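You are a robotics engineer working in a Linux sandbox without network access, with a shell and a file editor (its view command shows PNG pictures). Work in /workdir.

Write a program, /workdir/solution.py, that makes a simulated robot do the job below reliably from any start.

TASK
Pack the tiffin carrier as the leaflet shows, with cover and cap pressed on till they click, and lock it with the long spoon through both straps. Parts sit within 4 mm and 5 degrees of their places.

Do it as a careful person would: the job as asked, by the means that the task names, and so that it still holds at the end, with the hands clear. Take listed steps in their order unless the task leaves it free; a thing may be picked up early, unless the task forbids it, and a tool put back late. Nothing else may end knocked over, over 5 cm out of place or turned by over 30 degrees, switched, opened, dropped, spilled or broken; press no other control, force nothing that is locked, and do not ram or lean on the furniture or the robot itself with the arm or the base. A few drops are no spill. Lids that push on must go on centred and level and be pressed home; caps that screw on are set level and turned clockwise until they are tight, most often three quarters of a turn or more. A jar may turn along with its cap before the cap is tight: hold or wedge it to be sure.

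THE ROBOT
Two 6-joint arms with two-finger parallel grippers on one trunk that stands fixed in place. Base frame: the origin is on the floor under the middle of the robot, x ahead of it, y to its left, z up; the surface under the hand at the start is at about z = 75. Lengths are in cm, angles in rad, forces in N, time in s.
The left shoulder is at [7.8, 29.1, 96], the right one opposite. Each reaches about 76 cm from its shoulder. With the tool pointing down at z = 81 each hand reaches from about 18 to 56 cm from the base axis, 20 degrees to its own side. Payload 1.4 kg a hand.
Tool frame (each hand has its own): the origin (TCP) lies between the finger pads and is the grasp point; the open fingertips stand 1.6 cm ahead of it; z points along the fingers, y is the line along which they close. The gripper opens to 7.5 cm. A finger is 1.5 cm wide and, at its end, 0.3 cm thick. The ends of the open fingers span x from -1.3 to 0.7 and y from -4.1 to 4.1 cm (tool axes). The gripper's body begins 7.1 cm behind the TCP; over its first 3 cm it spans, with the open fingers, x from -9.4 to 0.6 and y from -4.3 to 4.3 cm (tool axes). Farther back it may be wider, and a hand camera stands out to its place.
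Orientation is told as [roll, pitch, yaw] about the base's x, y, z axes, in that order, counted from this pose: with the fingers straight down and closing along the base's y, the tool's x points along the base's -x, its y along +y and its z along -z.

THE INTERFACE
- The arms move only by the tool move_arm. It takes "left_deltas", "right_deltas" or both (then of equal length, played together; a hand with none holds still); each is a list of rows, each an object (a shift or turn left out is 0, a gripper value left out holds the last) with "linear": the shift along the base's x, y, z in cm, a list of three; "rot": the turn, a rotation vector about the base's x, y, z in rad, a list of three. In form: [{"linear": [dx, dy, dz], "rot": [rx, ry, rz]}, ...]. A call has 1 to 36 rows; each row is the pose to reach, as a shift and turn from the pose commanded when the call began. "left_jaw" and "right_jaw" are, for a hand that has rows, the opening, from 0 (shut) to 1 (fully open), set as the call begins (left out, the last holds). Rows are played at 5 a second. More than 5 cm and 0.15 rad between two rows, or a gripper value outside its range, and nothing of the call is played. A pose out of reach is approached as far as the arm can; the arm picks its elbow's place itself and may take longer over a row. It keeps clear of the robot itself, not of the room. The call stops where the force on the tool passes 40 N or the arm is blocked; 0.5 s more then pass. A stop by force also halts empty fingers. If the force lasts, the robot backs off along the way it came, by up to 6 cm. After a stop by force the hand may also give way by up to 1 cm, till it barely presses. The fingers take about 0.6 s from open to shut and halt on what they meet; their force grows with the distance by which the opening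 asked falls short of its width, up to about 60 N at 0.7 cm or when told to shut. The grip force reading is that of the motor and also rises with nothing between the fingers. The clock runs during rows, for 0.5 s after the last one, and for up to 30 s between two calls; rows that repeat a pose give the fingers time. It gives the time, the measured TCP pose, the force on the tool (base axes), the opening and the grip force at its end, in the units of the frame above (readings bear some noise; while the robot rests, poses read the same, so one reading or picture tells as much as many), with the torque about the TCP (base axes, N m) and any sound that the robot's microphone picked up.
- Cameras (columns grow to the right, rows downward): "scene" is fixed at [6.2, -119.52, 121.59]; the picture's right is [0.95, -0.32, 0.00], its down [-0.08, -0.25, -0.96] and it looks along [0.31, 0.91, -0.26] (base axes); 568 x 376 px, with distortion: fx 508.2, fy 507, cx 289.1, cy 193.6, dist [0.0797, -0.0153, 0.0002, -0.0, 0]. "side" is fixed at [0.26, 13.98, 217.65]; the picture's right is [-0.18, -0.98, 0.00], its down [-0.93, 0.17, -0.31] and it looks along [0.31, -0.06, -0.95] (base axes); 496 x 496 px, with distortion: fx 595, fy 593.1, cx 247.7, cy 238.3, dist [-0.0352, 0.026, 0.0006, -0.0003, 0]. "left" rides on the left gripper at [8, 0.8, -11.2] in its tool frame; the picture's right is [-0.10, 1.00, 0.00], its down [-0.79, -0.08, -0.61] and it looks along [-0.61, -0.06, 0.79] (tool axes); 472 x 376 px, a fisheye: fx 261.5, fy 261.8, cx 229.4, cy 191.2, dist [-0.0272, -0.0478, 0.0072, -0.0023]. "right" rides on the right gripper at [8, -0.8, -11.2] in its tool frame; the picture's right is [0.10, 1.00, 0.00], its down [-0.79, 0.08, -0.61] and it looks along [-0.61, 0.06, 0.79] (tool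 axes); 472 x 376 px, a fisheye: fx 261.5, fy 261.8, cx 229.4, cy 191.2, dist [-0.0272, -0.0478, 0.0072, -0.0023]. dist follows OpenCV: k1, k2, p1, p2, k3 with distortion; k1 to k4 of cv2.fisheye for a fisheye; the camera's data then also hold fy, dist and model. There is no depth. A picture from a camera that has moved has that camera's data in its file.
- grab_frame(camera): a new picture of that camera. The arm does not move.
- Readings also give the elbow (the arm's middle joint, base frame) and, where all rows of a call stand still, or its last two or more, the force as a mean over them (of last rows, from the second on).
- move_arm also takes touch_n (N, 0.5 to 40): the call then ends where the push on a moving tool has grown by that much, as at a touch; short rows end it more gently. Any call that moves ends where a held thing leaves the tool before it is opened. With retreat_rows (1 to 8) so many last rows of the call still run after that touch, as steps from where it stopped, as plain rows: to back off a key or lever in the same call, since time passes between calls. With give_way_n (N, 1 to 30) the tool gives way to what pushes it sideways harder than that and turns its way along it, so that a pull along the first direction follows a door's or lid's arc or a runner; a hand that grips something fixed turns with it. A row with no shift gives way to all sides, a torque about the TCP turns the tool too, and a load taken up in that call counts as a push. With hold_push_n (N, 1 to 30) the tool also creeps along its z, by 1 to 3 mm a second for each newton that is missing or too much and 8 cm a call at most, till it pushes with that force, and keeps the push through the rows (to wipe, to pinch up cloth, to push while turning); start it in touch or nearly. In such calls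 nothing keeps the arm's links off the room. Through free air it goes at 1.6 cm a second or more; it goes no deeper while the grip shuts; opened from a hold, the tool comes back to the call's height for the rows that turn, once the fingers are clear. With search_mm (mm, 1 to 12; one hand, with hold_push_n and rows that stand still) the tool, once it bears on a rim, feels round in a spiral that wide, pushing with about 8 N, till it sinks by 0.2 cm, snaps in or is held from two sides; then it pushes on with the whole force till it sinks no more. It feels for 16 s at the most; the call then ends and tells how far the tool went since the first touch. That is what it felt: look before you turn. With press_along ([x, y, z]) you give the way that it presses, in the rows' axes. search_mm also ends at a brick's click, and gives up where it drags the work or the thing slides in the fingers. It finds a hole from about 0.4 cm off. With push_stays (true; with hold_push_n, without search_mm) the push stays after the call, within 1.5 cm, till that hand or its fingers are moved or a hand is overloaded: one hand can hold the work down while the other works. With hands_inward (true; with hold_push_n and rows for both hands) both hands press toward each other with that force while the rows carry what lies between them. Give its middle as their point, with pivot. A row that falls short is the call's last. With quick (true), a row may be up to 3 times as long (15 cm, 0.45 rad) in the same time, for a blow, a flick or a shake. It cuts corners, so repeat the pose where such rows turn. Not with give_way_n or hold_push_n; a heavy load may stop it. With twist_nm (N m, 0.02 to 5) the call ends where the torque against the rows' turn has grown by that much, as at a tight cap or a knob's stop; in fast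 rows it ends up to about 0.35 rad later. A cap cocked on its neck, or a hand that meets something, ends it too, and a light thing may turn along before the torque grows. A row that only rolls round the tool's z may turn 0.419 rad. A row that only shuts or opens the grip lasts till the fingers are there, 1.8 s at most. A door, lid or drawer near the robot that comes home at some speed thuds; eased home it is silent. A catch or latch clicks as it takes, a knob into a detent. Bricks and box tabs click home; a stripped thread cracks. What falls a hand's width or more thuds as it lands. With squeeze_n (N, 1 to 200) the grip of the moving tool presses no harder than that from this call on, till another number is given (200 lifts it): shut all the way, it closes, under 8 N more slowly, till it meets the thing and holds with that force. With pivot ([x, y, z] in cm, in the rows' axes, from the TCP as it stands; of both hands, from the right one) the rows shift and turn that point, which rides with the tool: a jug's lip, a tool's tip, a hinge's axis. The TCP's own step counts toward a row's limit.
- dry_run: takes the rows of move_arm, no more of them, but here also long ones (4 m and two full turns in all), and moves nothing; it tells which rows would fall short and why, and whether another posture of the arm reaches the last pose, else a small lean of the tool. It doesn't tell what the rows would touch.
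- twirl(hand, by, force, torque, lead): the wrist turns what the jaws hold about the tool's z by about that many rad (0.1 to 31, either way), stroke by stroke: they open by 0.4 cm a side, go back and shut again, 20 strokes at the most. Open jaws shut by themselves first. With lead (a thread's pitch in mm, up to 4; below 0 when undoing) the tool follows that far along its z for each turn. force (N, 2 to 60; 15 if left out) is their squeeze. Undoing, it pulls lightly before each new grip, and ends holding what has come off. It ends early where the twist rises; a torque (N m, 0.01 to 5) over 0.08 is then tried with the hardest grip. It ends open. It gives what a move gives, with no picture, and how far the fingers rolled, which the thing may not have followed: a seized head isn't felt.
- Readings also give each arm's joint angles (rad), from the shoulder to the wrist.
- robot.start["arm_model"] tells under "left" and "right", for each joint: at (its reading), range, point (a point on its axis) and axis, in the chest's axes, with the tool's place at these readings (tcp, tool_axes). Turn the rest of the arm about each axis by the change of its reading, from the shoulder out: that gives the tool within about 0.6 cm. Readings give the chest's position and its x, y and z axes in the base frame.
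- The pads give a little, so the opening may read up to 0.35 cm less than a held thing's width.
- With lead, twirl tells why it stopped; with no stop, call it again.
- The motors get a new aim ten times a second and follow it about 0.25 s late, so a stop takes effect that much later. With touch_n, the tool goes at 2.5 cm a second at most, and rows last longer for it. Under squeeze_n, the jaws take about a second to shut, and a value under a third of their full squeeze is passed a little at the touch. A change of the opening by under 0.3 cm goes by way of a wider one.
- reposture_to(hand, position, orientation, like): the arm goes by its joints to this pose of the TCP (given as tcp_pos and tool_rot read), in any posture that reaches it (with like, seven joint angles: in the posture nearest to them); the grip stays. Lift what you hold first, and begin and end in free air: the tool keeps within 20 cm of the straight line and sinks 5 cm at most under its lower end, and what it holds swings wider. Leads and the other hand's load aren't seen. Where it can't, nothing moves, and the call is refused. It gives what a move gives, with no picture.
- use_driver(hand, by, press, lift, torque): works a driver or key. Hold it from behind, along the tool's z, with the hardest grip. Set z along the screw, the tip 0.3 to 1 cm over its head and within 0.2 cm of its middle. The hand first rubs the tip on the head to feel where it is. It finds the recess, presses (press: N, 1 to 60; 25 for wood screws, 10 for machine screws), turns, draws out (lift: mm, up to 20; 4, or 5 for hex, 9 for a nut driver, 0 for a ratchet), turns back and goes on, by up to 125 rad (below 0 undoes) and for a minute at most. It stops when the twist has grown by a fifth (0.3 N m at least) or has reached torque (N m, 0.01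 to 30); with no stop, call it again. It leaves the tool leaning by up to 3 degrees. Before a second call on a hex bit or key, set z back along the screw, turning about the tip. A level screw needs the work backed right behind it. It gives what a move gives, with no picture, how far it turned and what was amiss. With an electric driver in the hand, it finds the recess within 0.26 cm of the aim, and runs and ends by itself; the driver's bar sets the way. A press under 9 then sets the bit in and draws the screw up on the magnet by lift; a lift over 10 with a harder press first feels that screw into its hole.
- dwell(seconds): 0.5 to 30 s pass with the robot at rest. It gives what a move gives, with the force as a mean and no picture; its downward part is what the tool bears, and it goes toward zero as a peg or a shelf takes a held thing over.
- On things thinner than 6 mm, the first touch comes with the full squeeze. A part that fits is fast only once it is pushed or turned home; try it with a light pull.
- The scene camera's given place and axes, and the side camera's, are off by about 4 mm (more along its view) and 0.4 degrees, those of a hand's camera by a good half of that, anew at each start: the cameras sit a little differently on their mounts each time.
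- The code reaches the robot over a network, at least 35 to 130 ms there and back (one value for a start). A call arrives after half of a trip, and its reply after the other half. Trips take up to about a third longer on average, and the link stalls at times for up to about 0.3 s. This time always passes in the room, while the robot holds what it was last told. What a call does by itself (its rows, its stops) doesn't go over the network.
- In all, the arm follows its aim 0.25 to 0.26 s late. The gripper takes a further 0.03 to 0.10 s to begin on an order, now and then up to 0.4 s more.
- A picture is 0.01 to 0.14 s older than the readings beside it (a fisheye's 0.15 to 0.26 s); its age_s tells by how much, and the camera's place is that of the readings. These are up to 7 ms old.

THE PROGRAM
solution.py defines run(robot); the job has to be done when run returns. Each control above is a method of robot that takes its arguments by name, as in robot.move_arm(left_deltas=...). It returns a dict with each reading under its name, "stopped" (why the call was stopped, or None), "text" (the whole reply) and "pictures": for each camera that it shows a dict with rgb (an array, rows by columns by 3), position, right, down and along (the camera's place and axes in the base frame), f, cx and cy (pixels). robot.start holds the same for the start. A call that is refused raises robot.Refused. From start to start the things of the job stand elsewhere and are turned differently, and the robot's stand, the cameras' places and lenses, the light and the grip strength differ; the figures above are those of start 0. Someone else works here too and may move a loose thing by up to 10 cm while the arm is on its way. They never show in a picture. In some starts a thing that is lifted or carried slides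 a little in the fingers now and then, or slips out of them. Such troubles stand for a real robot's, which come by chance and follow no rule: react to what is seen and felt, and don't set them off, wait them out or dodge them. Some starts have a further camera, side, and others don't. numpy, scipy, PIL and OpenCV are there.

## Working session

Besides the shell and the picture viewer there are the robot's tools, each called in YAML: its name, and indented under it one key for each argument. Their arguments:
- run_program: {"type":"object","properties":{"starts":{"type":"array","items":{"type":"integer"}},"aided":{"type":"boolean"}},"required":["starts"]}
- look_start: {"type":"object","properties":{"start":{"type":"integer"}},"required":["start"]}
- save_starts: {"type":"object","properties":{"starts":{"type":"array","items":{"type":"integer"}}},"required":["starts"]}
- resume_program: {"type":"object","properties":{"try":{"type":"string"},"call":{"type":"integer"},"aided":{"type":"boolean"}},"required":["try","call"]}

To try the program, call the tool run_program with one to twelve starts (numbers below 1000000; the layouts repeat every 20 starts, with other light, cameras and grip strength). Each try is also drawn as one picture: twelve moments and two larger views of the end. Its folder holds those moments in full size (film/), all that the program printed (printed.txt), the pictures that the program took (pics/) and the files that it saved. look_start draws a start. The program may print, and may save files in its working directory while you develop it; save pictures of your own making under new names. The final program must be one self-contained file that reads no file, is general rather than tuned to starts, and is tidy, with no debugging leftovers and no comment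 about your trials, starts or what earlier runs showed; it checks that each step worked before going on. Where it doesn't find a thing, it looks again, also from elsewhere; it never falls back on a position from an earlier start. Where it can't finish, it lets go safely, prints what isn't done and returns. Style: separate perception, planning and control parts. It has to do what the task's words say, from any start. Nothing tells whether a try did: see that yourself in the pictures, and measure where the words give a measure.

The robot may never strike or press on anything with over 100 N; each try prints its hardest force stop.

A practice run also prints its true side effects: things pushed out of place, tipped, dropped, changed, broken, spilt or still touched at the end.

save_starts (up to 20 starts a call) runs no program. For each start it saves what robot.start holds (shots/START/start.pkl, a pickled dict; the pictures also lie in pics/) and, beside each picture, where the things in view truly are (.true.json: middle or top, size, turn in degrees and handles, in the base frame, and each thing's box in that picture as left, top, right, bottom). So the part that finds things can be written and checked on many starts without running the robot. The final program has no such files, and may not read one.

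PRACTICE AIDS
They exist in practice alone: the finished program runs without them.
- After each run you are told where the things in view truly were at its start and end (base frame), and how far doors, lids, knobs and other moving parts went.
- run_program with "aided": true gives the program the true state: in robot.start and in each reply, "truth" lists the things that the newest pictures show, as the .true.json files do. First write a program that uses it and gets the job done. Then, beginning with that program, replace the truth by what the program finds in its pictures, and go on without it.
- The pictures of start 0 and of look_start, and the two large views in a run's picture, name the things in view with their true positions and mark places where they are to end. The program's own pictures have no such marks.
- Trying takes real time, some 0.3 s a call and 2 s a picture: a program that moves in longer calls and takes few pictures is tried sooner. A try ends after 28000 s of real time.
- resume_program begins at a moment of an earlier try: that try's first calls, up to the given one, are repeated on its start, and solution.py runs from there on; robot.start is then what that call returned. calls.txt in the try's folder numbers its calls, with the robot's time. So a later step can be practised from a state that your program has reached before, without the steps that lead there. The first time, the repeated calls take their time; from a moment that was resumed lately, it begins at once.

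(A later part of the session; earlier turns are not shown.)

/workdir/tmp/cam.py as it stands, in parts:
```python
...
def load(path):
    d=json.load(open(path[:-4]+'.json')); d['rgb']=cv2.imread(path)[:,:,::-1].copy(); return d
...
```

```bash
cd /workdir && cat src/k_arm.py src/l_rig.py src/m_job.py; cat tmp/harness.py solution.py
```

```text
# ======================================================================================
# Control 1: an arm that follows joint paths in spite of its friction.
# ======================================================================================

class Friction:
    """A moving joint stops short of its command by a load's share plus a drag against its way."""
    SCATTER = np.array([2.0, 2.8, 3.2, 3.0, 3.0, 2.5]) * 1e-3

    def __init__(self):
        self.terms = np.array([[0, 0, 0, 0, 0, 0], [5, 13, 11, 8.5, 7, 7.5]]).T * 1e-3
        self.spread = np.tile(np.diag([3e-3, 2.5e-3]) ** 2, (6, 1, 1))

    def lag(self, side):
        return self.terms[:, 0] + side * self.terms[:, 1]

    def doubt(self, load, drag=0.0):
        self.spread[:, 0, 0] += np.square(load)
        self.spread[:, 1, 1] += np.square(drag)

    def learn(self, lag, side, moved):
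        for j in np.flatnonzero(moved):
            row = np.array([1.0, side[j]])
            variance = row @ self.spread[j] @ row + self.SCATTER[j] ** 2
            gain = self.spread[j] @ row / variance
            self.terms[j] += gain * np.clip(lag[j] - row @ self.terms[j], -3 * np.sqrt(variance), 3 * np.sqrt(variance))
            self.spread[j] -= np.outer(gain, row @ self.spread[j])


class Arm:
    MOST_ROWS, FULL_OPENING, STILL = 36, 7.5, 0.002
    LOAD_SAG = np.array([1, 9, 7, 4, 4, 1]) * 1e-3

    def __init__(self, robot, hand):
        self.robot, self.hand = robot, hand
        self.kinematics = Kinematics(robot.start, hand)
        self.friction = Friction()
        self.side, self.load, self.astray = np.zeros(6), 0.0, False
        self.read(robot.start)
        self.command = self.joints.copy()

    def read(self, reply):
        def value(name):
            return reply[self.hand + '_' + name]
        self.reading = value('tcp_pos'), value('tool_rot'), value('joint angles')
        axes = Rotation.from_euler('xyz', value('tool_rot')).as_matrix() @ TOOL_DOWN
        self.joints = self.kinematics.solve(pose(value('tcp_pos'), axes))
        self.opening, self.force = float(value('opening')), np.array(value('force'), float)

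    def posture(self):
        return Posture(self.joints, self.side, self.opening, self.load)

    def send(self, commands, opening=None, **options):
        """Plays joint commands, one a row; returns why it stopped early, or None."""
        start = self.kinematics.tool(self.command)
        options[self.hand + '_deltas'] = [
            {'linear': (T[:3, 3] - start[:3, 3]).tolist(), 'rot': turn_of(T[:3, :3] @ start[:3, :3].T).tolist()}
            for T in self.kinematics.tool(np.array(commands))]
        if opening is not None:
            options[self.hand + '_jaw'] = float(np.clip(opening / self.FULL_OPENING, 0, 1))
        reply = self.robot.move_arm(**options)
        self.read(reply)
        self.command, self.text = np.array(commands[-1]), reply['text']
        if reply.get('stopped'):
            self.command, self.astray = self.joints + self.friction.lag(0), True
            self.friction.doubt(self.LOAD_SAG + 0.006)
        return reply.get('stopped')

    def follow(self, path, play, free=True, **options):
        """Leads each joint by its lag and its play, so that the links follow the path. In free air the lags are learnt."""
        before, farthest = self.joints, self.joints + play * self.side
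        command, commands, run = self.command.copy(), [], np.zeros(6)
        for links in path:
            step = links - farthest
            moving = (np.abs(step) > self.STILL) | ((step * self.side > 0) & (run > 0))
            run = np.where(moving, np.where(step * self.side > 0, run, 0) + np.abs(step), run)
            self.side = np.where(moving, np.sign(step), self.side)
            farthest = np.where(moving, links, farthest)
            command = np.where(moving, links - play * self.side + self.friction.lag(self.side), command)
            commands.append(command)
        stopped = self.send(commands + [command], **options)
        travel = min(1.0, float(np.linalg.norm(self.joints - before)))
        self.friction.doubt(2.5e-3 * np.sqrt(travel) + 2e-4, 1e-3 * np.sqrt(travel))
        if free and not stopped:
            self.friction.learn(self.command - self.joints, self.side, run > 0.007)
        return stopped

    def grip(self, opening, rows=4, **options):
        return self.send([self.command] * rows, opening, **options)

    def bear(self, load):
        self.friction.doubt(self.LOAD_SAG * abs(load - self.load) / 0.2)
        self.load = load

    def recall(self):
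        """After a stop the commanded pose is unknown; this sets it to where the arm is."""
        position, orientation, like = self.reading
        self.command, self.astray = self.joints.copy(), False
        self.read(self.robot.reposture_to(hand=self.hand, position=position, orientation=orientation, like=like))
        self.friction.terms[:, 0] = 0
        self.friction.doubt(self.LOAD_SAG * self.load / 0.2)


# ======================================================================================
# Control 2: moving the hands to true poses in the room, and looking.
# ======================================================================================

class Trouble(Exception):
    """A step did not go as planned and has to be taken up afresh."""


class Rig:
    SUBSETS = [list(joints) for count in (1, 2, 3, 4, 6) for joints in itertools.combinations(range(6), count)]

    def __init__(self, robot):
        self.robot = robot
        self.arms = {hand: Arm(robot, hand) for hand in HANDS}
        mounts = {hand: inverse(arm.kinematics.tool(arm.joints)) @ Picture(hand, robot.start['pictures'][hand]).given
                  for hand, arm in self.arms.items()}
        self.world = World({hand: arm.kinematics for hand, arm in self.arms.items()}, mounts, self.postures())
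        self.planner = Planner(self.world)

    def postures(self):
        return {hand: arm.posture() for hand, arm in self.arms.items()}

    def sync(self):
        self.world.assume(self.postures())

    def look(self, hand):
        picture = Picture(hand, self.robot.grab_frame(camera=hand)['pictures'][hand])
        arm = self.arms[hand]
        arm.joints = arm.kinematics.solve(picture.given @ inverse(self.world.mounts[hand]))
        self.sync()
        return View(picture, self.postures())

    def _links(self, hand, tools):
        """The joint angles, with their play but without the other errors, that bring the tool to true poses."""
        world, arm = self.world, self.arms[hand]
        joints = self.planner.joints(hand, tools)
        first, last = (world.joint_error(hand, Posture(at, np.zeros(6), 0, arm.load)) for at in (arm.joints, joints[-1]))
        return joints - first - np.linspace(0, 1, len(joints))[:, None] * (last - first)

    def _follow(self, hand, links, **options):
        stopped = self.arms[hand].follow(links, self.world.errors[hand][World.PLAY], **options)
        self.sync()
        return stopped

    def play(self, hand, tools, speed, **options):
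        """Moves through poses, the first of them the present one, at a speed in cm a row; returns why it stopped, or None."""
        links = self._links(hand, tools)
        effort = np.maximum(np.linalg.norm(np.diff(tools[:, :3, 3], axis=0), axis=1), 40 * np.linalg.norm(np.diff(links, axis=0), axis=1))
        way = np.append(0, np.cumsum(effort + 1e-9))
        parts = int(way[-1] / speed / 28) + 1
        rows = int(way[-1] / speed / parts) + 4
        pace = np.minimum(np.minimum(np.arange(rows) + 1, np.arange(rows)[::-1] + 1), 4)
        for part in range(parts):
            at = (part + np.cumsum(pace) / pace.sum()) * way[-1] / parts
            stopped = self._follow(hand, np.stack([np.interp(at, way, column) for column in links.T], -1), **options)
            if stopped:
                return stopped
        return None

    def line(self, hand, target, speed=1.5, **options):
        start = self.world.pose(hand)
        return self.play(hand, np.array([blend(start, target, s) for s in np.linspace(0, 1, 12)]), speed, **options)

    def travel(self, hand, target, opening=None):
        arm = self.arms[hand]
        if arm.astray:
            arm.recall()
            self.sync()
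        tools = self.planner.route(hand, target, max(arm.opening, opening or 0))
        if tools is None:
            raise Trouble('no clear way for the %s hand' % hand)
        stopped = self.play(hand, tools, 2.2 if arm.load else 3.2, opening=opening)
        if stopped:
            raise Trouble(stopped)

    def grip(self, hand, opening, **options):
        stopped = self.arms[hand].grip(opening, **options)
        self.sync()
        return stopped

    def offset(self, hand, target, focus):
        """The twist, at a pose that rides with the tool, that is still missing to a target."""
        return twist_between(self.world.pose(hand) @ focus, target @ focus)

    def trim(self, hand, target, focus, tolerances, onward, tries=6):
        """Sticking joints can't creep: backs off those that matter and brings them up again, from the side that suits the way onward."""
        arm, world = self.arms[hand], self.world
        for attempt in range(tries + 1):
            miss = self.offset(hand, target, focus) / tolerances
            jacobian = arm.kinematics.jacobian(arm.joints)
            coming = np.linalg.solve(jacobian, np.append(world.pose(hand)[:3, :3].T @ onward, np.zeros(3)))
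            slopes = adjoint(inverse(focus)) @ jacobian / np.array(tolerances)[:, None]
            best, steps = miss @ miss, None
            if best < 1 or attempt == tries:
                break
            for subset in self.SUBSETS:
                part = slopes[:, subset]
                step = np.linalg.solve(part.T @ part + np.eye(len(subset)) / 0.05 ** 2, part.T @ miss)
                cost = np.square(miss - part @ step).sum() + 0.3 * np.square(part * Friction.SCATTER[subset]).sum()
                if cost < best:
                    best, steps = cost, np.zeros(6)
                    steps[subset] = step
            if steps is None:
                break
            sides = np.where(np.abs(coming) > 0.004, np.sign(coming), np.where(np.abs(steps) > 0.009, np.sign(steps), arm.side + (arm.side == 0)))
            goal = arm.joints + world.errors[hand][World.PLAY] * arm.side + steps
            back = np.where(steps == 0, 0, np.where(steps * sides > 0.009, steps, 0.011 * sides))
            stopped = self._follow(hand, [goal - share * back for share in (1, 1, 0.6, 0.3, 0)])
            if stopped:
                raise Trouble(stopped)
        return float(np.linalg.norm(miss))


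# ======================================================================================
# The job.
# ======================================================================================

SURVEY = [(24, 46, 103, 0.2, 0.12), (36, 38, 102, 0.0, 0.5), (26, 20, 103, 0.1, 0.1), (35, 10, 102, -0.15, 0.5), (27, 6, 102, -0.6, 0.15)]
SEARCH_ORDER = BOARDS + ('lid', 'cap', 'dal', 'rice', 'bread', 'cover', 'pot', 'frame', 'spoon')


def survey_pose(hand, x, y, z, yaw, lean):
    side = 1 if hand == 'left' else -1
    return pose((x, side * y, z), tool_axes(side * yaw, lean))


class Job:
    def __init__(self, robot):
        self.rig = Rig(robot)
        self.world, self.planner, self.finder = self.rig.world, self.rig.planner, Finder(self.rig.world)

    def sweep(self, hand, target):
        """Moves high above everything, before the things are known."""
        start, end = (self.planner.joints(hand, tool) for tool in (self.world.pose(hand), target))
        tools = self.world.stand(hand) @ self.world.kinematics[hand].tool(np.linspace(start, end, 12))
        self.rig.play(hand, tools, 3.2)

    def survey(self):
        views = []
        self.sweep('right', survey_pose('right', *SURVEY[0]))
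        for hand, stops in (('left', SURVEY[::-1]), ('right', SURVEY)):
            for stop in stops:
                self.sweep(hand, survey_pose(hand, *stop))
                views.append(self.rig.look(hand))
        for name in SEARCH_ORDER:
            if not self.finder.find(name, views):
                raise Trouble('the %s was not found' % name)

    def park(self, hand):
        target = survey_pose(hand, *SURVEY[0])
        if np.linalg.norm((self.world.pose(hand) - target)[:3, 3]) > 5:
            self.rig.travel(hand, target)

    def observe(self, view, names):
        world, qualities = self.world, {}
        for name in names:
            fit = world.fit(view, name)
            qualities[name] = None if fit is None else quality(fit)
            if fit is not None and qualities[name] > GOOD:
                world.accept(view, name, fit)
        return qualities

    def glance(self, hand, *names):
        view = self.rig.look(hand)
        rest = [name for name in self.world.local if name not in names and self.world.parent[name] is None]
        return view, self.observe(view, list(names) + rest)

    def confirm(self, hand, name):
        self.world.loosen(name, spread_of(0.1, 0.02, 0.003, 0.001 if name in ROUND else 0.02))
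        view, qualities = self.glance(hand, name)
        if (qualities[name] or 0) < GOOD:
            self.finder.find(name, [view], self.world.pose(name)[:3, 3])
            raise Trouble('the %s is not where it was' % name)

    def pick(self, transfer):
        rig, world, name, hand, grip = self.rig, self.world, transfer.name, transfer.hand, transfer.grip
        self.park(other_hand(hand))
        depth = cloud_of(name)[:, 2].max() - apply(grip, (0.7, 0, 1.6))[2]
        rig.travel(hand, shifted(world.pose(name) @ grip, Z * max(Planner.HOVER, depth + 2)), WIDTHS[name] + GRIP_SPARE)
        self.confirm(hand, name)
        rig.line(hand, shifted(world.pose(name) @ grip, Z * (depth + 0.9)))
        self.confirm(hand, name)
        rig.trim(hand, shifted(world.pose(name) @ grip, Z * (depth + 0.9)), np.eye(4), (0.15, 0.1, 0.3, 0.03, 0.03, 0.02), -Z)
        rig.line(hand, shifted(world.pose(name) @ grip, Z * 0.9), 0.8)
        rig.line(hand, world.pose(name) @ grip, 0.5)
        print('  pick', name, rig.offset(hand, world.pose(name) @ grip, np.eye(4)))
        rig.grip(hand, 0)
        print('  opening', rig.arms[hand].opening)
        world.attach(name, hand)
        world.loosen(name, spread_of(0.15, 0.1, 0.04, 0.001 if name in ROUND else 0.04), grip)
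        rig.arms[hand].bear(MASSES[name])
        rig.line(hand, shifted(world.pose(hand), Z * (1.2 if name == 'frame' else 3.0)), 0.8)
        view, qualities = self.glance(hand, name)
        print('  held', qualities[name], twist_between(inverse(grip), world.local[name]))
        if (qualities[name] or 0) < GOOD:
            raise Trouble('the %s is not in the hand' % name)

    def tool_for(self, name, place):
        return place @ inverse(self.world.local[name])

    def release(self, hand, name, parent, rise):
        rig, world = self.rig, self.world
        world.attach(name, parent)
        rig.grip(hand, WIDTHS[name] + RELEASE_SPARE)
        rig.arms[hand].bear(0.0)
        world.loosen(name, spread_of(0.1, 0.15, 0.03, 0.001 if name in ROUND else 0.02))
        rig.line(hand, shifted(world.pose(hand), Z * rise))

    def set_down(self, transfer):
        rig, world, name, hand = self.rig, self.world, transfer.name, transfer.hand
        rig.travel(hand, self.tool_for(name, shifted(transfer.goal, Z * 1.5)))
        self.glance(hand, name)
        rig.line(hand, self.tool_for(name, shifted(transfer.goal, Z * -0.3)), 0.5, free=False)
        self.release(hand, name, None, Planner.HOVER)
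        print('  set', self.glance(hand, name)[1][name])
        world.settle(name)

    def move_frame(self):
        world, planner = self.world, self.planner
        places, free = planner.spots('frame', 2.0)
        places = places[(places[:, 2] < TABLE + 0.1) & (free > 3)]
        stations = np.array([upright(place, yaw) for place in places for yaw in np.arange(8) * np.pi / 8] + [world.pose('frame')])
        costs = planner.station_costs(stations)
        both = np.concatenate([stations[:-1], stations[:-1] @ upright((0, 0, 0), np.pi)])
        transfer = planner.to_any('frame', both, np.tile(costs[:-1], 2))
        print('frame', costs[-1], transfer.cost, transfer.hand, transfer.goal[:3, 3], yaw_of(transfer.goal))
        if transfer.cost + 1 < costs[-1] or FORCE:
            self.pick(transfer)
            self.set_down(transfer)

    def seat(self, transfer):
        rig, world, name, hand = self.rig, self.world, transfer.name, transfer.hand
        base = SEATS[name][0]
        seat = inverse(world.pose(base)) @ transfer.goal
        way = run_up(name)

        def aim(distance):
            return self.tool_for(name, world.pose(base) @ seat @ pose(unit(way) * distance))

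        def state(what):
            relative, spread = world.between(base, name)
            print('  ', what, twist_between(seat, relative) * [1, 1, 1, 100, 100, 100], np.sqrt(np.diag(spread)) * [1, 1, 1, 100, 100, 100], rig.arms[hand].force)
        rig.travel(hand, aim(np.linalg.norm(way)))
        self.glance(hand, name, 'frame')
        state('above')
        gate = STRAP_TOP - TIN_EARS[0] - SEATS[name][1][2] + 0.9
        rig.line(hand, aim(gate), 0.8)
        for _ in range(2):
            self.glance(hand, name, 'frame')
            state('gate')
            rig.trim(hand, aim(gate), world.local[name] @ pose(Z * 3), (0.05, 0.1, 0.3, 0.03, 0.02, 0.015), -Z)
            state('trimmed')
        for distance in list(np.arange(gate - 2.0, 1.0, -3.0)) + [0.6]:
            rig.line(hand, aim(distance), 0.6)
            self.glance(hand, name, 'frame')
            state('at %.1f' % distance)
        rig.line(hand, aim(-0.4), 0.4, free=False)
        state('down')
        self.release(hand, name, base, np.linalg.norm(way))
        self.glance(hand, name, 'frame')
        state('released')


FORCE = True
from dev import *
import dev, traceback
class Spy:
    def __init__(s,robot,base=0):
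        s.r=robot; s.n=base; s.start=robot.start; s.Refused=robot.Refused; s.truth={}; s.log=open('calls.log','a'); s.pics=0
    def __getattr__(s,k):
        f=getattr(s.r,k)
        def g(**kw):
            s.n+=1; r=f(**kw)
            if r.get('truth'):
                tr=r['truth']; s.things=tr['things'] if isinstance(tr,dict) else tr; s.truth=true_poses(s.things)
            if k=='grab_frame': s.pics+=1
            else:
                h='left' if 'left_deltas' in kw or kw.get('hand')=='left' else 'right'
                snd=[l for l in r['text'].split('\n') if 'sound' in l.lower() or 'click' in l.lower() or 'thud' in l.lower()]
                print(s.n,k,h,len(kw.get(h+'_deltas',[])),{a:b for a,b in kw.items() if 'deltas' not in a and b is not None},r[h+'_tcp_pos'],r[h+'_force'],r[h+'_opening'],r['stopped'] or '',snd or '',file=s.log,flush=True)
            s.last=r
            return r
        return g
    def __reduce__(s): return (dict,())
SPY=None; FITS=[]
_fit=World.fit; _obs=Job.observe
def observe(self,view,names):
    fits={}
    def rec(w,v,n):
        f=_fit(w,v,n); fits[n]=f; return f
    World.fit=rec
    try: q=_obs(self,view,names)
    finally: World.fit=_fit
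    W=self.world; s=''
    for n,f in fits.items():
        if f is not None: s+=' %s %.2f/%.2f/%d/%.0f'%(n,f.share(),f.likeness,f.count,f.surprise)
    print(SPY.n,'look',view.hand,s,file=SPY.log,flush=True)
    os.makedirs('dbg',exist_ok=True)
    pickle.dump((view.hand,view.picture.data,{n:(f.relative,f.scan.edges.points,f.hits) for n,f in fits.items() if f is not None},{n:W.pose(n) for n in list(W.local)+list(HANDS)},W.camera(view.hand),getattr(SPY,'things',None),view.postures),open('dbg/%03d.pkl'%SPY.n,'wb'))
    return q
Job.observe=observe
_pi=Picture.__init__
def pinit(self,camera,data): _pi(self,camera,data); self.data=data
Picture.__init__=pinit
def checkpoint(job,**extra):
    os.makedirs('ck',exist_ok=True); pickle.dump((job,extra),open('ck/%03d.pkl'%SPY.n,'wb')); print('[ck %d]'%SPY.n)
def begin(robot,resume=None):
    global SPY
    if resume is None:
        SPY=Spy(robot); return Job(SPY),{}
    run,n=resume; SPY=Spy(robot,n)
    job,extra=pickle.load(open('/workdir/runs/%s/ck/%03d.pkl'%(run,n),'rb')); job.rig.robot=SPY
    for a in job.rig.arms.values(): a.robot=SPY
    return job,extra
def spy(): return SPY
import sys; sys.path.insert(0,'/workdir/tmp')
from harness import *
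def run(robot):
    job,_=begin(robot)
    job.survey(); checkpoint(job)
    job.move_frame(); checkpoint(job)
    t=job.planner.to_seat('dal'); print(t.hand,t.cost)
    job.pick(t); checkpoint(job,t=t)
    job.seat(t); checkpoint(job)
```

```bash
cd /workdir && cat tmp/dev.py tmp/show.py tmp/zoom.py tmp/c1.py; cat runs/013_start23/printed.txt | tail -60; ls start0/pics shots/0 shots/0/pics
```

```text
import sys,glob,pickle,json,time,os
_src=''.join(open(f).read() for f in sorted(glob.glob('/workdir/src/*.py')))
open('/workdir/tmp/_all.py','w').write(_src)
exec(compile(_src,'/workdir/tmp/_all.py','exec'))
np.set_printoptions(precision=2,suppress=True,linewidth=170)
NAMES={'carrier frame':'frame','dal tin':'dal','rice tin':'rice','bread tin':'bread','carrier lid':'lid','dal cover':'cover','pot cap':'cap','pickle pot':'pot','locking spoon':'spoon','first tiffin board':'board1','second tiffin board':'board2'}
def true_poses(things):
    out={}
    for t in things:
        n=NAMES.get(t['name'])
        if n is None: continue
        c=np.array(t['centre'],float)
        if n.startswith('board'): c[2]=75
        elif n=='spoon': c[2]=76.95
        else: c[2]-=t['size'][2]/2
        out[n]=(upright(c,np.radians(t['yaw'])),t.get('tilt',0))
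    return out
def truth_of(start):
    th=[]
    for f in glob.glob(f'/workdir/shots/{start%20}/pics/*.true.json'): th+=json.load(open(f))['things']
    d=true_poses(th)
    if start%20==9: d['board1']=(upright([50.8,11,75],-np.pi/2),0)
    return d
def draw(pic,fits,k=3,crop=False,flip=True,size=None):
    im=cv2.resize(np.clip(pic.raw*1.15,0,255).astype(np.uint8),None,fx=k,fy=k,interpolation=cv2.INTER_CUBIC); A=[]
    for f in fits:
        if f is None: continue
        px=pic.project(apply(f.relative,f.scan.edges.points)); A.append(px)
        for p,h in zip(px,f.hits):
            cv2.circle(im,tuple(int(v) for v in np.rint(((p+.5)*k-.5)*8)),8 if k<5 else 10,(0,255,0) if h>0.5 else (255,0,0),-1,cv2.LINE_AA,3)
    if crop and A:
        A=np.vstack(A); c=(A.min(0)+A.max(0))/2; h=(A.max(0)-A.min(0)).max()/2+8
        lo=np.maximum(((c-h)*k).astype(int),0); hi=((c+h)*k).astype(int); im=im[lo[1]:hi[1],lo[0]:hi[0]]
    if size: s=size/max(im.shape[:2]); im=cv2.resize(im,None,fx=s,fy=s,interpolation=cv2.INTER_AREA)
    return im[::-1,::-1].copy() if flip and pic.fisheye else im
def grid(ims,n,path='/workdir/tmp/a.jpg'):
    ims=list(ims)
    h=max(i.shape[0] for i in ims); w=max(i.shape[1] for i in ims)
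    ims=[np.pad(i,((0,h-i.shape[0]),(0,w-i.shape[1]),(0,0))) for i in ims]
    while len(ims)%n: ims.append(np.zeros_like(ims[0]))
    cv2.imwrite(path,np.vstack([np.hstack(ims[i:i+n]) for i in range(0,len(ims),n)])[:,:,::-1],[cv2.IMWRITE_JPEG_QUALITY,92])
def label(im,t):
    im=np.ascontiguousarray(im); cv2.putText(im,t,(4,16),0,0.5,(0,0,0),3); cv2.putText(im,t,(4,16),0,0.5,(255,255,0),1); return im
def read_tool(r,h): return pose(r[h+'_tcp_pos'],Rotation.from_euler('xyz',r[h+'_tool_rot']).as_matrix()@TOOL_DOWN)
def survey_data(st,run='01[01]'):
    S,log=pickle.load(open(glob.glob(f'/workdir/runs/{run}_start{st}/log.pkl')[0],'rb'))
    K={h:Kinematics(S,h) for h in HANDS}
    mounts={h:inverse(read_tool(S,h))@Picture(h,S['pictures'][h]).given for h in HANDS}
    views=[]
    for h,p,q,side,op,oq in log:
        pic=Picture(h,p); o='left' if h=='right' else 'right'
        qq=K[h].solve(pic.given@inverse(mounts[h]))
        v=View(pic,{h:Posture(qq,side,op),o:Posture(oq,np.zeros(6),7.5)}); v.q=q; views.append(v)
    return World(K,mounts,views[0].postures),views
from dev import *
run=sys.argv[1]; ims=[]; k=float(os.environ.get('K',1.3)); cols=int(os.environ.get('C',3))
fs=sorted(glob.glob(f'/workdir/runs/{run}/dbg/*.pkl'))
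if len(sys.argv)>2: fs=[f for f in fs if int(f[-7:-4]) in map(int,sys.argv[2:])]
for f in fs:
    h,data,fits,poses,C,things,po=pickle.load(open(f,'rb')); pic=Picture(h,data)
    im=cv2.resize(np.clip(pic.raw*1.15,0,255).astype(np.uint8),None,fx=k,fy=k,interpolation=cv2.INTER_CUBIC)
    if not os.environ.get('RAW'):
      for n,(rel,pts,hits) in fits.items():
        for p,hh in zip(pic.project(apply(rel,pts)),hits): cv2.circle(im,tuple(int(v) for v in np.rint(((p+.5)*k-.5)*8)),6,(0,255,0) if hh>0.5 else (255,0,0),-1,cv2.LINE_AA,3)
    ims.append(label(im[::-1,::-1],f[-7:-4]+' '+h))
grid(ims,min(cols,len(ims)))
from dev import *
ims=[]; size=int(os.environ.get('S',620))
for a in sys.argv[1:]:
    run,n,name=a.split(':'); h,data,fits,poses,C,things,po=pickle.load(open(f'/workdir/runs/{run}/dbg/%03d.pkl'%int(n),'rb')); pic=Picture(h,data)
    names=name.split(','); px={m:pic.project(apply(fits[m][0],fits[m][1])) for m in names if m in fits}
    A=px[names[0]] if names[0] in px else pic.project(apply(inverse(C)@poses[names[0]],cloud_of(names[0])))
    c=(A.min(0)+A.max(0))/2; r=(A.max(0)-A.min(0)).max()/2*float(os.environ.get('Z',1))+8; k=size/2/r
    M=np.array([[-k,0,size/2+k*c[0]],[0,-k,size/2+k*c[1]]])
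    im=cv2.warpAffine((np.clip(pic.raw/255*1.1,0,1)**0.8*255).astype(np.uint8),M,(size,size),flags=cv2.INTER_CUBIC)
    if not os.environ.get('RAW'):
      for m in px:
        for p,hh in zip(px[m]@M[:,:2].T+M[:,2],fits[m][2]): cv2.circle(im,tuple(int(v) for v in np.rint(p*8)),9,(0,255,0) if hh>0.5 else (255,0,0),-1,cv2.LINE_AA,3)
    ims.append(label(im,a))
grid(ims,min(len(ims),int(os.environ.get('C',3))))
from dev import *
from multiprocessing import Pool
def one(st):
    res=[]
    W,views=survey_data(st); tr=truth_of(st)
    for n,(T,tilt) in tr.items(): W.put(n,T,spread_of(.06,.06,.003,.01) if not tilt else spread_of(.2,.3,.2,.05))
    for rep in range(2):
      for n in ['lid','rice','dal','bread','board1','board2','cap','cover','pot','spoon','frame']:
        for v in sorted(views,key=lambda v:np.linalg.norm(v.picture.given[:3,3]-tr[n][0][:3,3])):
            W.assume(v.postures); f=W.fit(v,n)
            if f is None: continue
            if rep: res.append((n,f.share(),f.surprise,f.count))
            if f.share()>0.55 and f.count>30: W.accept(v,n,f)
    return W.errors,W.local,res
if __name__=='__main__':
  with Pool(2) as p: R=p.map(one,range(20,40))
  pickle.dump({st:r[:2] for st,r in zip(range(20,40),R)},open('cal.pkl','wb'))
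  res=sum((r[2] for r in R),[])
  for n in SHAPES:
    a=np.array([r[1:] for r in res if r[0]==n]); print(n,len(a),np.percentile(a[:,0],[2,10,50,90]),np.percentile(a[:,1],[50,90,98]))
  E=np.array([r[0][h] for r in R for h in HANDS])*1e3
  print(E.mean(0).reshape(6,6)); print(E.std(0).reshape(6,6))
  W,_=survey_data(20)
  for x in (20,30,40,50):
   for z in (80,90,100):
    out=[]
    for y in (0,15,30):
      d=[]
      for r in R:
        W.errors=r[0]
        for h,s in (('left',1),('right',-1)):
            T=pose((x,s*y,z),tool_axes(0,0.1)); W.postures[h]=Posture(W.kinematics[h].solve(T),np.zeros(6),7.5); d.append(W.pose(h)[:3,3]-W.kinematics[h].tool(W.postures[h].joints)[:3,3])
      out.append(np.sqrt(np.mean(np.square(d),0)))
    print(x,z,*out)
[ck 21]
frame 2.783433401707649 2.486130474080215 left [38.76 -1.08 75.  ] 0.0
  pick frame [ 0.04  0.01  0.18 -0.    0.   -0.  ]
  opening 0.29
  held 0.8704725326696113 [ 0.01 -0.03 -0.12 -0.    0.   -0.01]
  set 0.9155764566565838
[ck 43]
right 1.0588788878917694
  pick dal [-0.04  0.08  0.04 -0.   -0.01  0.  ]
  opening 0.35
  held 0.7663416903689355 [-0.24  0.01 -0.06 -0.   -0.02 -0.05]
[ck 54]
   above [-0.11  0.47 16.01  2.1   1.05  0.87] [0.07 0.06 0.06 0.58 0.59 0.75] [-0.5  0.9 -1.8]
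   gate [ 0.47  0.39 13.2   2.87 -0.83 -0.27] [0.06 0.05 0.05 0.57 0.57 0.72] [ 1.1 -0.4 -2.2]
   trimmed [-0.07 -0.02 12.86  1.18  0.62 -0.43] [0.07 0.07 0.06 0.59 0.59 0.73] [-0.5 -2.6 -2.6]
   gate [-0.01 -0.1  12.8   1.29  0.83 -0.29] [0.05 0.05 0.05 0.56 0.56 0.7 ] [-0.5 -2.6 -2.6]
   trimmed [-0.03  0.11 12.8   1.28  0.27  0.09] [0.06 0.06 0.05 0.57 0.56 0.7 ] [-0.6 -0.2 -2.8]
   at 10.9 [ 0.14 -0.2  11.34 -0.67 -0.49  0.3 ] [0.05 0.05 0.05 0.56 0.55 0.69] [ 0.3 -0.4 -1.4]
   at 7.9 [-0.05 -0.12  7.88 -1.   -0.43  0.47] [0.04 0.04 0.05 0.55 0.55 0.68] [ 0.9 -0.3 -1.6]
   at 4.9 [-0.1  -0.08  5.14 -0.4  -0.24 -0.57] [0.04 0.04 0.05 0.55 0.55 0.68] [ 0.3  0.1 -1.9]
   at 1.9 [-0.13  0.02  1.89  0.3   0.62  0.14] [0.05 0.05 0.05 0.56 0.55 0.68] [ 1.6  0.1 -2.6]
   at 0.6 [ 0.07 -0.01  0.82  0.14  0.07 -0.18] [0.04 0.04 0.05 0.55 0.55 0.68] [ 0.   0.2 -1.9]
   down [ 0.07  0.07 -0.08  0.23 -0.1   0.11] [0.05 0.05 0.05 0.56 0.55 0.68] [0.  0.9 0.7]
   released [ 0.17  0.18  0.03  1.91  0.19 -2.9 ] [0.08 0.06 0.1  2.22 2.04 1.2 ] [-0.1  1.1 -0.6]
[ck 81]
shots/0:
pics
start.pkl

shots/0/pics:
000_left.json
000_left.png
000_left.true.json
000_right.json
000_right.png
000_right.true.json
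000_scene.json
000_scene.png
000_scene.true.json
000_side.json
000_side.png
000_side.true.json

start0/pics:
000_left.json
000_left.png
000_right.json
000_right.png
000_scene.json
000_scene.png
000_side.json
000_side.png
```

```bash
cd /workdir && cat shots/0/pics/000_side.true.json | python3 -c "
import json,sys
d=json.load(sys.stdin)
print({k:v for k,v in d.items() if k!='things'})
for t in d['things']: print(t)
"; ls runs/013_start23 runs/013_start23/film; cat runs/013_start23/calls.log | sed -n 20,82p | cut -c1-220
```

```text
{'time_s': 0.0}
{'name': 'carrier frame', 'centre': [47.6, 3.5, 82.6], 'size': [11.6, 10.0, 15.2], 'yaw': -116.0, 'tilt': 0, 'foot_top_z': [75.0, 90.2], 'box': [232, 206, 280, 248]}
{'name': 'dal tin', 'centre': [33.0, 21.8, 77.8], 'size': [12.4, 9.6, 4.0], 'yaw': -93.0, 'tilt': 0, 'foot_top_z': [75.8, 79.8], 'box': [187, 280, 218, 317]}
{'name': 'rice tin', 'centre': [32.0, -16.4, 77.8], 'size': [12.4, 9.6, 4.0], 'yaw': -171.0, 'tilt': 0, 'foot_top_z': [75.8, 79.8], 'box': [330, 258, 370, 296]}
{'name': 'bread tin', 'centre': [32.5, 36.7, 77.8], 'size': [12.4, 9.6, 4.0], 'yaw': 92.0, 'tilt': 0, 'foot_top_z': [75.8, 79.8], 'box': [103, 287, 156, 330]}
{'name': 'pickle pot', 'centre': [45.6, 44.7, 77.1], 'size': [3.6, 3.6, 2.6], 'yaw': 26.0, 'tilt': 0, 'foot_top_z': [75.8, 78.4], 'box': [83, 254, 101, 271]}
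{'name': 'carrier lid', 'centre': [33.6, -33.9, 77.8], 'size': [12.4, 9.6, 3.9], 'yaw': 73.0, 'tilt': 0, 'foot_top_z': [75.8, 79.7], 'box': [401, 237, 440, 260]}
{'name': 'locking spoon', 'centre': [48.0, -21.5, 76.9], 'size': [17.9, 3.0, 0.7], 'yaw': -90.0, 'tilt': 0, 'foot_top_z': [76.6, 77.3], 'box': [355, 199, 388, 211]}
{'name': 'dal cover', 'centre': [33.1, 2.6, 75.7], 'size': [8.9, 8.9, 1.4], 'yaw': 23.0, 'tilt': 0, 'foot_top_z': [75.0, 76.4], 'box': [252, 266, 288, 301]}
{'name': 'pot cap', 'centre': [42.5, 33.5, 76.3], 'size': [4.2, 4.2, 1.0], 'yaw': -20.0, 'tilt': 0, 'foot_top_z': [75.8, 76.8], 'box': [131, 259, 149, 276]}
{'name': 'first tiffin board', 'centre': [39.2, 29.5, 75.4], 'size': [32.0, 23.0, 0.8], 'yaw': -93.0, 'tilt': 0, 'foot_top_z': [75.0, 75.8], 'box': [91, 232, 228, 333]}
{'name': 'second tiffin board', 'centre': [42.0, -23.5, 76.0], 'size': [32.0, 23.0, 2.0], 'yaw': -90.0, 'tilt': 0, 'foot_top_z': [75.0, 77.0], 'box': [299, 180, 437, 286]}
{'name': 'tumbler', 'centre': [58.0, 19.5, 79.6], 'size': [8.0, 7.8, 9.2], 'yaw': -90.0, 'tilt': 0, 'foot_top_z': [75.0, 84.2], 'box': [167, 173, 200, 215]}
{'name': 'teaspoon', 'centre': [54.5, 33.0, 75.7], 'size': [14.0, 2.9, 1.4], 'yaw': -84.0, 'tilt': 0, 'foot_top_z': [75.0, 76.4], 'handles': [[54.3, 34.9, 75.7]], 'box': [109, 213, 163, 232]}
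runs/013_start23:
calls.log
calls.txt
ck
dbg
film
film.png
pics
printed.txt
solution.py

runs/013_start23/film:
00_0s.png
01_11s.png
02_27s.png
03_70s.png
04_85s.png
05_98s.png
06_107s.png
07_126s.png
08_141s.png
09_162s.png
10_182s.png
11_194s.png
30 move_arm left 6 {} [41.69, -3.1, 93.68] [-0.6, 0.5, 0.5] 2.32  
31 move_arm left 6 {} [41.89, -3.2, 93.52] [0.5, -0.8, 0.4] 2.32  
32 move_arm left 15 {} [41.56, -3.35, 90.14] [-0.9, 1.2, 0.0] 2.32  
33 move_arm left 8 {} [41.96, -3.1, 89.03] [-0.5, 0.3, -0.6] 2.32  
34 move_arm left 4 {'left_jaw': 0.0} [41.93, -3.09, 89.03] [-2.8, 0.0, 1.6] 0.29  
35 move_arm left 8 {} [41.77, -3.1, 89.85] [0.5, 0.6, -4.6] 0.29  
36 look left  frame 0.87/0.97/259/2 board1 0.95/0.90/56/2 dal 0.89/0.76/142/2 rice 0.86/0.99/62/2 spoon 0.95/0.93/133/1
37 move_arm left 19 {} [36.54, -2.68, 90.56] [1.1, -0.1, -4.1] 0.29  
38 move_arm left 19 {} [32.29, -1.24, 90.41] [1.3, -0.4, -3.9] 0.29  
39 look left  frame 0.90/0.87/259/1 board1 0.96/0.86/56/4 cap 0.96/0.91/71/3 rice 0.85/0.73/155/7 spoon 0.94/0.93/104/1
40 move_arm left 13 {} [32.32, -1.6, 89.15] [-0.8, 0.3, 0.3] 0.29  
41 move_arm left 4 {'left_jaw': 0.17333333333333334} [32.66, -2.05, 89.21] [-0.8, 0.5, -0.3] 1.28  
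42 move_arm left 12 {} [32.8, -2.2, 96.21] [-0.1, 0.5, -0.4] 1.28  
43 look left  frame 0.92/0.79/247/3 board1 0.95/0.75/57/2 lid 0.64/1.00/33/2 cap 0.91/0.94/21/2 rice 0.82/0.83/216/10 spoon 0.91/0.90/104/0
44 move_arm left 26 {} [23.94, 46.71, 103.64] [0.6, 0.4, 1.2] 1.28  
45 move_arm right 20 {'right_jaw': 0.30666666666666664} [47.88, -14.55, 98.03] [-0.8, -1.1, -1.0] 2.29  
46 move_arm right 20 {'right_jaw': 0.30666666666666664} [35.67, 20.45, 86.98] [-0.5, -1.6, -0.2] 2.29  
47 look right  dal 0.88/0.68/238/3 board2 0.91/0.95/49/3 bread 0.88/0.85/208/1 cover 0.86/0.78/79/18 pot 0.91/0.65/84/3
48 move_arm right 8 {} [35.2, 20.55, 83.22] [0.2, 0.3, 0.0] 2.29  
49 look right  dal 0.80/0.73/214/3 board2 0.82/0.91/50/2 bread 0.88/0.85/148/1 cover 0.84/1.00/30/5 pot 0.94/1.00/85/1
50 move_arm right 8 {} [35.33, 20.37, 81.7] [-0.3, -0.3, 0.3] 2.29  
51 move_arm right 7 {} [35.23, 20.38, 80.76] [0.0, -0.4, -0.1] 2.29  
52 move_arm right 4 {'right_jaw': 0.0} [35.34, 20.43, 80.78] [-0.9, -0.7, 1.8] 0.35  
53 move_arm right 10 {} [34.71, 19.41, 81.37] [-0.4, 0.9, -2.7] 0.35  
54 look right  dal 0.77/0.71/182/4 board2 0.85/0.86/36/1 bread 0.81/0.85/131/2 pot 0.95/1.00/86/1
55 move_arm right 27 {} [36.9, 13.66, 97.41] [0.4, 1.3, -1.6] 0.35  
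56 move_arm right 27 {} [39.0, 4.66, 96.21] [-0.5, 0.9, -1.8] 0.35  
57 look right  dal 0.76/0.01/185/1 frame 0.87/1.00/118/10 board1 0.95/0.87/39/3 rice 0.91/1.00/33/0 spoon 0.92/0.87/133/1
58 move_arm right 13 {} [39.46, 4.63, 93.5] [1.1, -0.4, -2.2] 0.35  
59 look right  dal 0.76/0.01/178/1 frame 0.88/1.00/128/13 board1 0.92/0.82/24/1 rice 0.91/1.00/37/0 spoon 0.85/0.80/72/1
60 move_arm right 6 {} [39.15, 4.23, 93.12] [-0.6, 0.4, -2.5] 0.35  
61 move_arm right 6 {} [39.11, 4.3, 93.08] [0.0, 0.0, -3.1] 0.35  
62 move_arm right 6 {} [39.07, 4.39, 93.23] [-0.2, -0.6, -3.2] 0.35  
63 move_arm right 6 {} [38.99, 4.25, 93.1] [-1.1, -0.3, -1.6] 0.35  
64 move_arm right 6 {} [39.12, 4.38, 93.04] [-0.6, -0.3, -1.9] 0.35  
65 move_arm right 6 {} [38.98, 4.27, 93.06] [-0.5, -2.6, -2.6] 0.35  
66 look right  dal 0.74/0.01/177/0 frame 0.88/1.00/133/9 board1 0.91/0.84/21/1 rice 0.94/1.00/48/0 spoon 0.89/0.82/63/1
67 move_arm right 6 {} [38.91, 4.45, 93.06] [-0.6, -0.2, -2.8] 0.35  
68 move_arm right 10 {} [38.83, 4.45, 91.49] [0.3, -0.4, -1.4] 0.35  
69 look right  dal 0.75/0.01/157/1 frame 0.89/1.00/111/6 board1 0.88/0.80/21/1 board2 0.91/1.00/20/1 rice 0.94/1.00/49/0 spoon 0.87/0.80/58/0
70 move_arm right 14 {} [38.65, 4.57, 87.99] [0.9, -0.3, -1.6] 0.35  
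71 look right  dal 0.76/0.01/113/0 frame 0.75/0.99/148/13 board1 0.91/0.81/22/0 board2 0.92/1.00/23/0 rice 0.93/1.00/58/1 spoon 0.81/0.74/24/1
72 move_arm right 12 {} [38.88, 4.38, 85.22] [0.3, 0.1, -1.9] 0.35  
73 look right  dal 0.76/0.01/112/1 frame 0.78/0.91/154/9 board1 0.92/1.00/22/0 board2 0.85/1.00/24/1 rice 0.95/1.00/63/2 spoon 0.92/1.00/49/4
74 move_arm right 13 {} [38.79, 4.55, 82.0] [1.6, 0.1, -2.6] 0.35  
75 look right  dal 0.71/0.01/122/0 frame 0.78/0.07/163/5 board2 0.92/1.00/25/1 rice 0.95/0.99/64/3 spoon 0.77/1.00/49/3
76 move_arm right 8 {} [39.01, 4.47, 80.92] [0.0, 0.2, -1.9] 0.35  
77 look right  dal 0.71/0.01/115/0 frame 0.77/1.00/152/1 board2 0.86/1.00/25/1 rice 0.91/0.98/49/5 spoon 0.91/1.00/46/1
78 move_arm right 9 {} [38.81, 4.67, 80.04] [0.0, 0.9, 0.7] 0.35  
79 move_arm right 4 {'right_jaw': 0.17333333333333334} [38.9, 4.59, 80.12] [-0.4, 0.0, 0.6] 1.33  
80 move_arm right 23 {} [39.55, 4.3, 97.07] [-0.1, 1.1, -0.6] 1.33  
81 look right  dal 0.91/1.00/57/5 frame 0.77/1.00/141/7 board1 0.96/0.87/48/2 spoon 0.93/0.86/133/3
```

View /workdir/start0/pics/000_side.png

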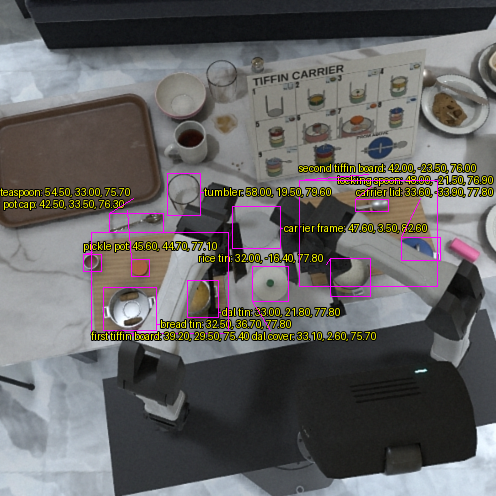

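```bash
cd /workdir/tmp && export OMP_NUM_THREADS=1 OPENBLAS_NUM_THREADS=1 && RAW=1 S=640 python3 zoom.py 013_start23:54:dal 013_start21:48:dal 013_start23:49:dal 013_start23:66:dal 013_start23:77:dal 013_start23:49:bread
```

```text
(no output)
```

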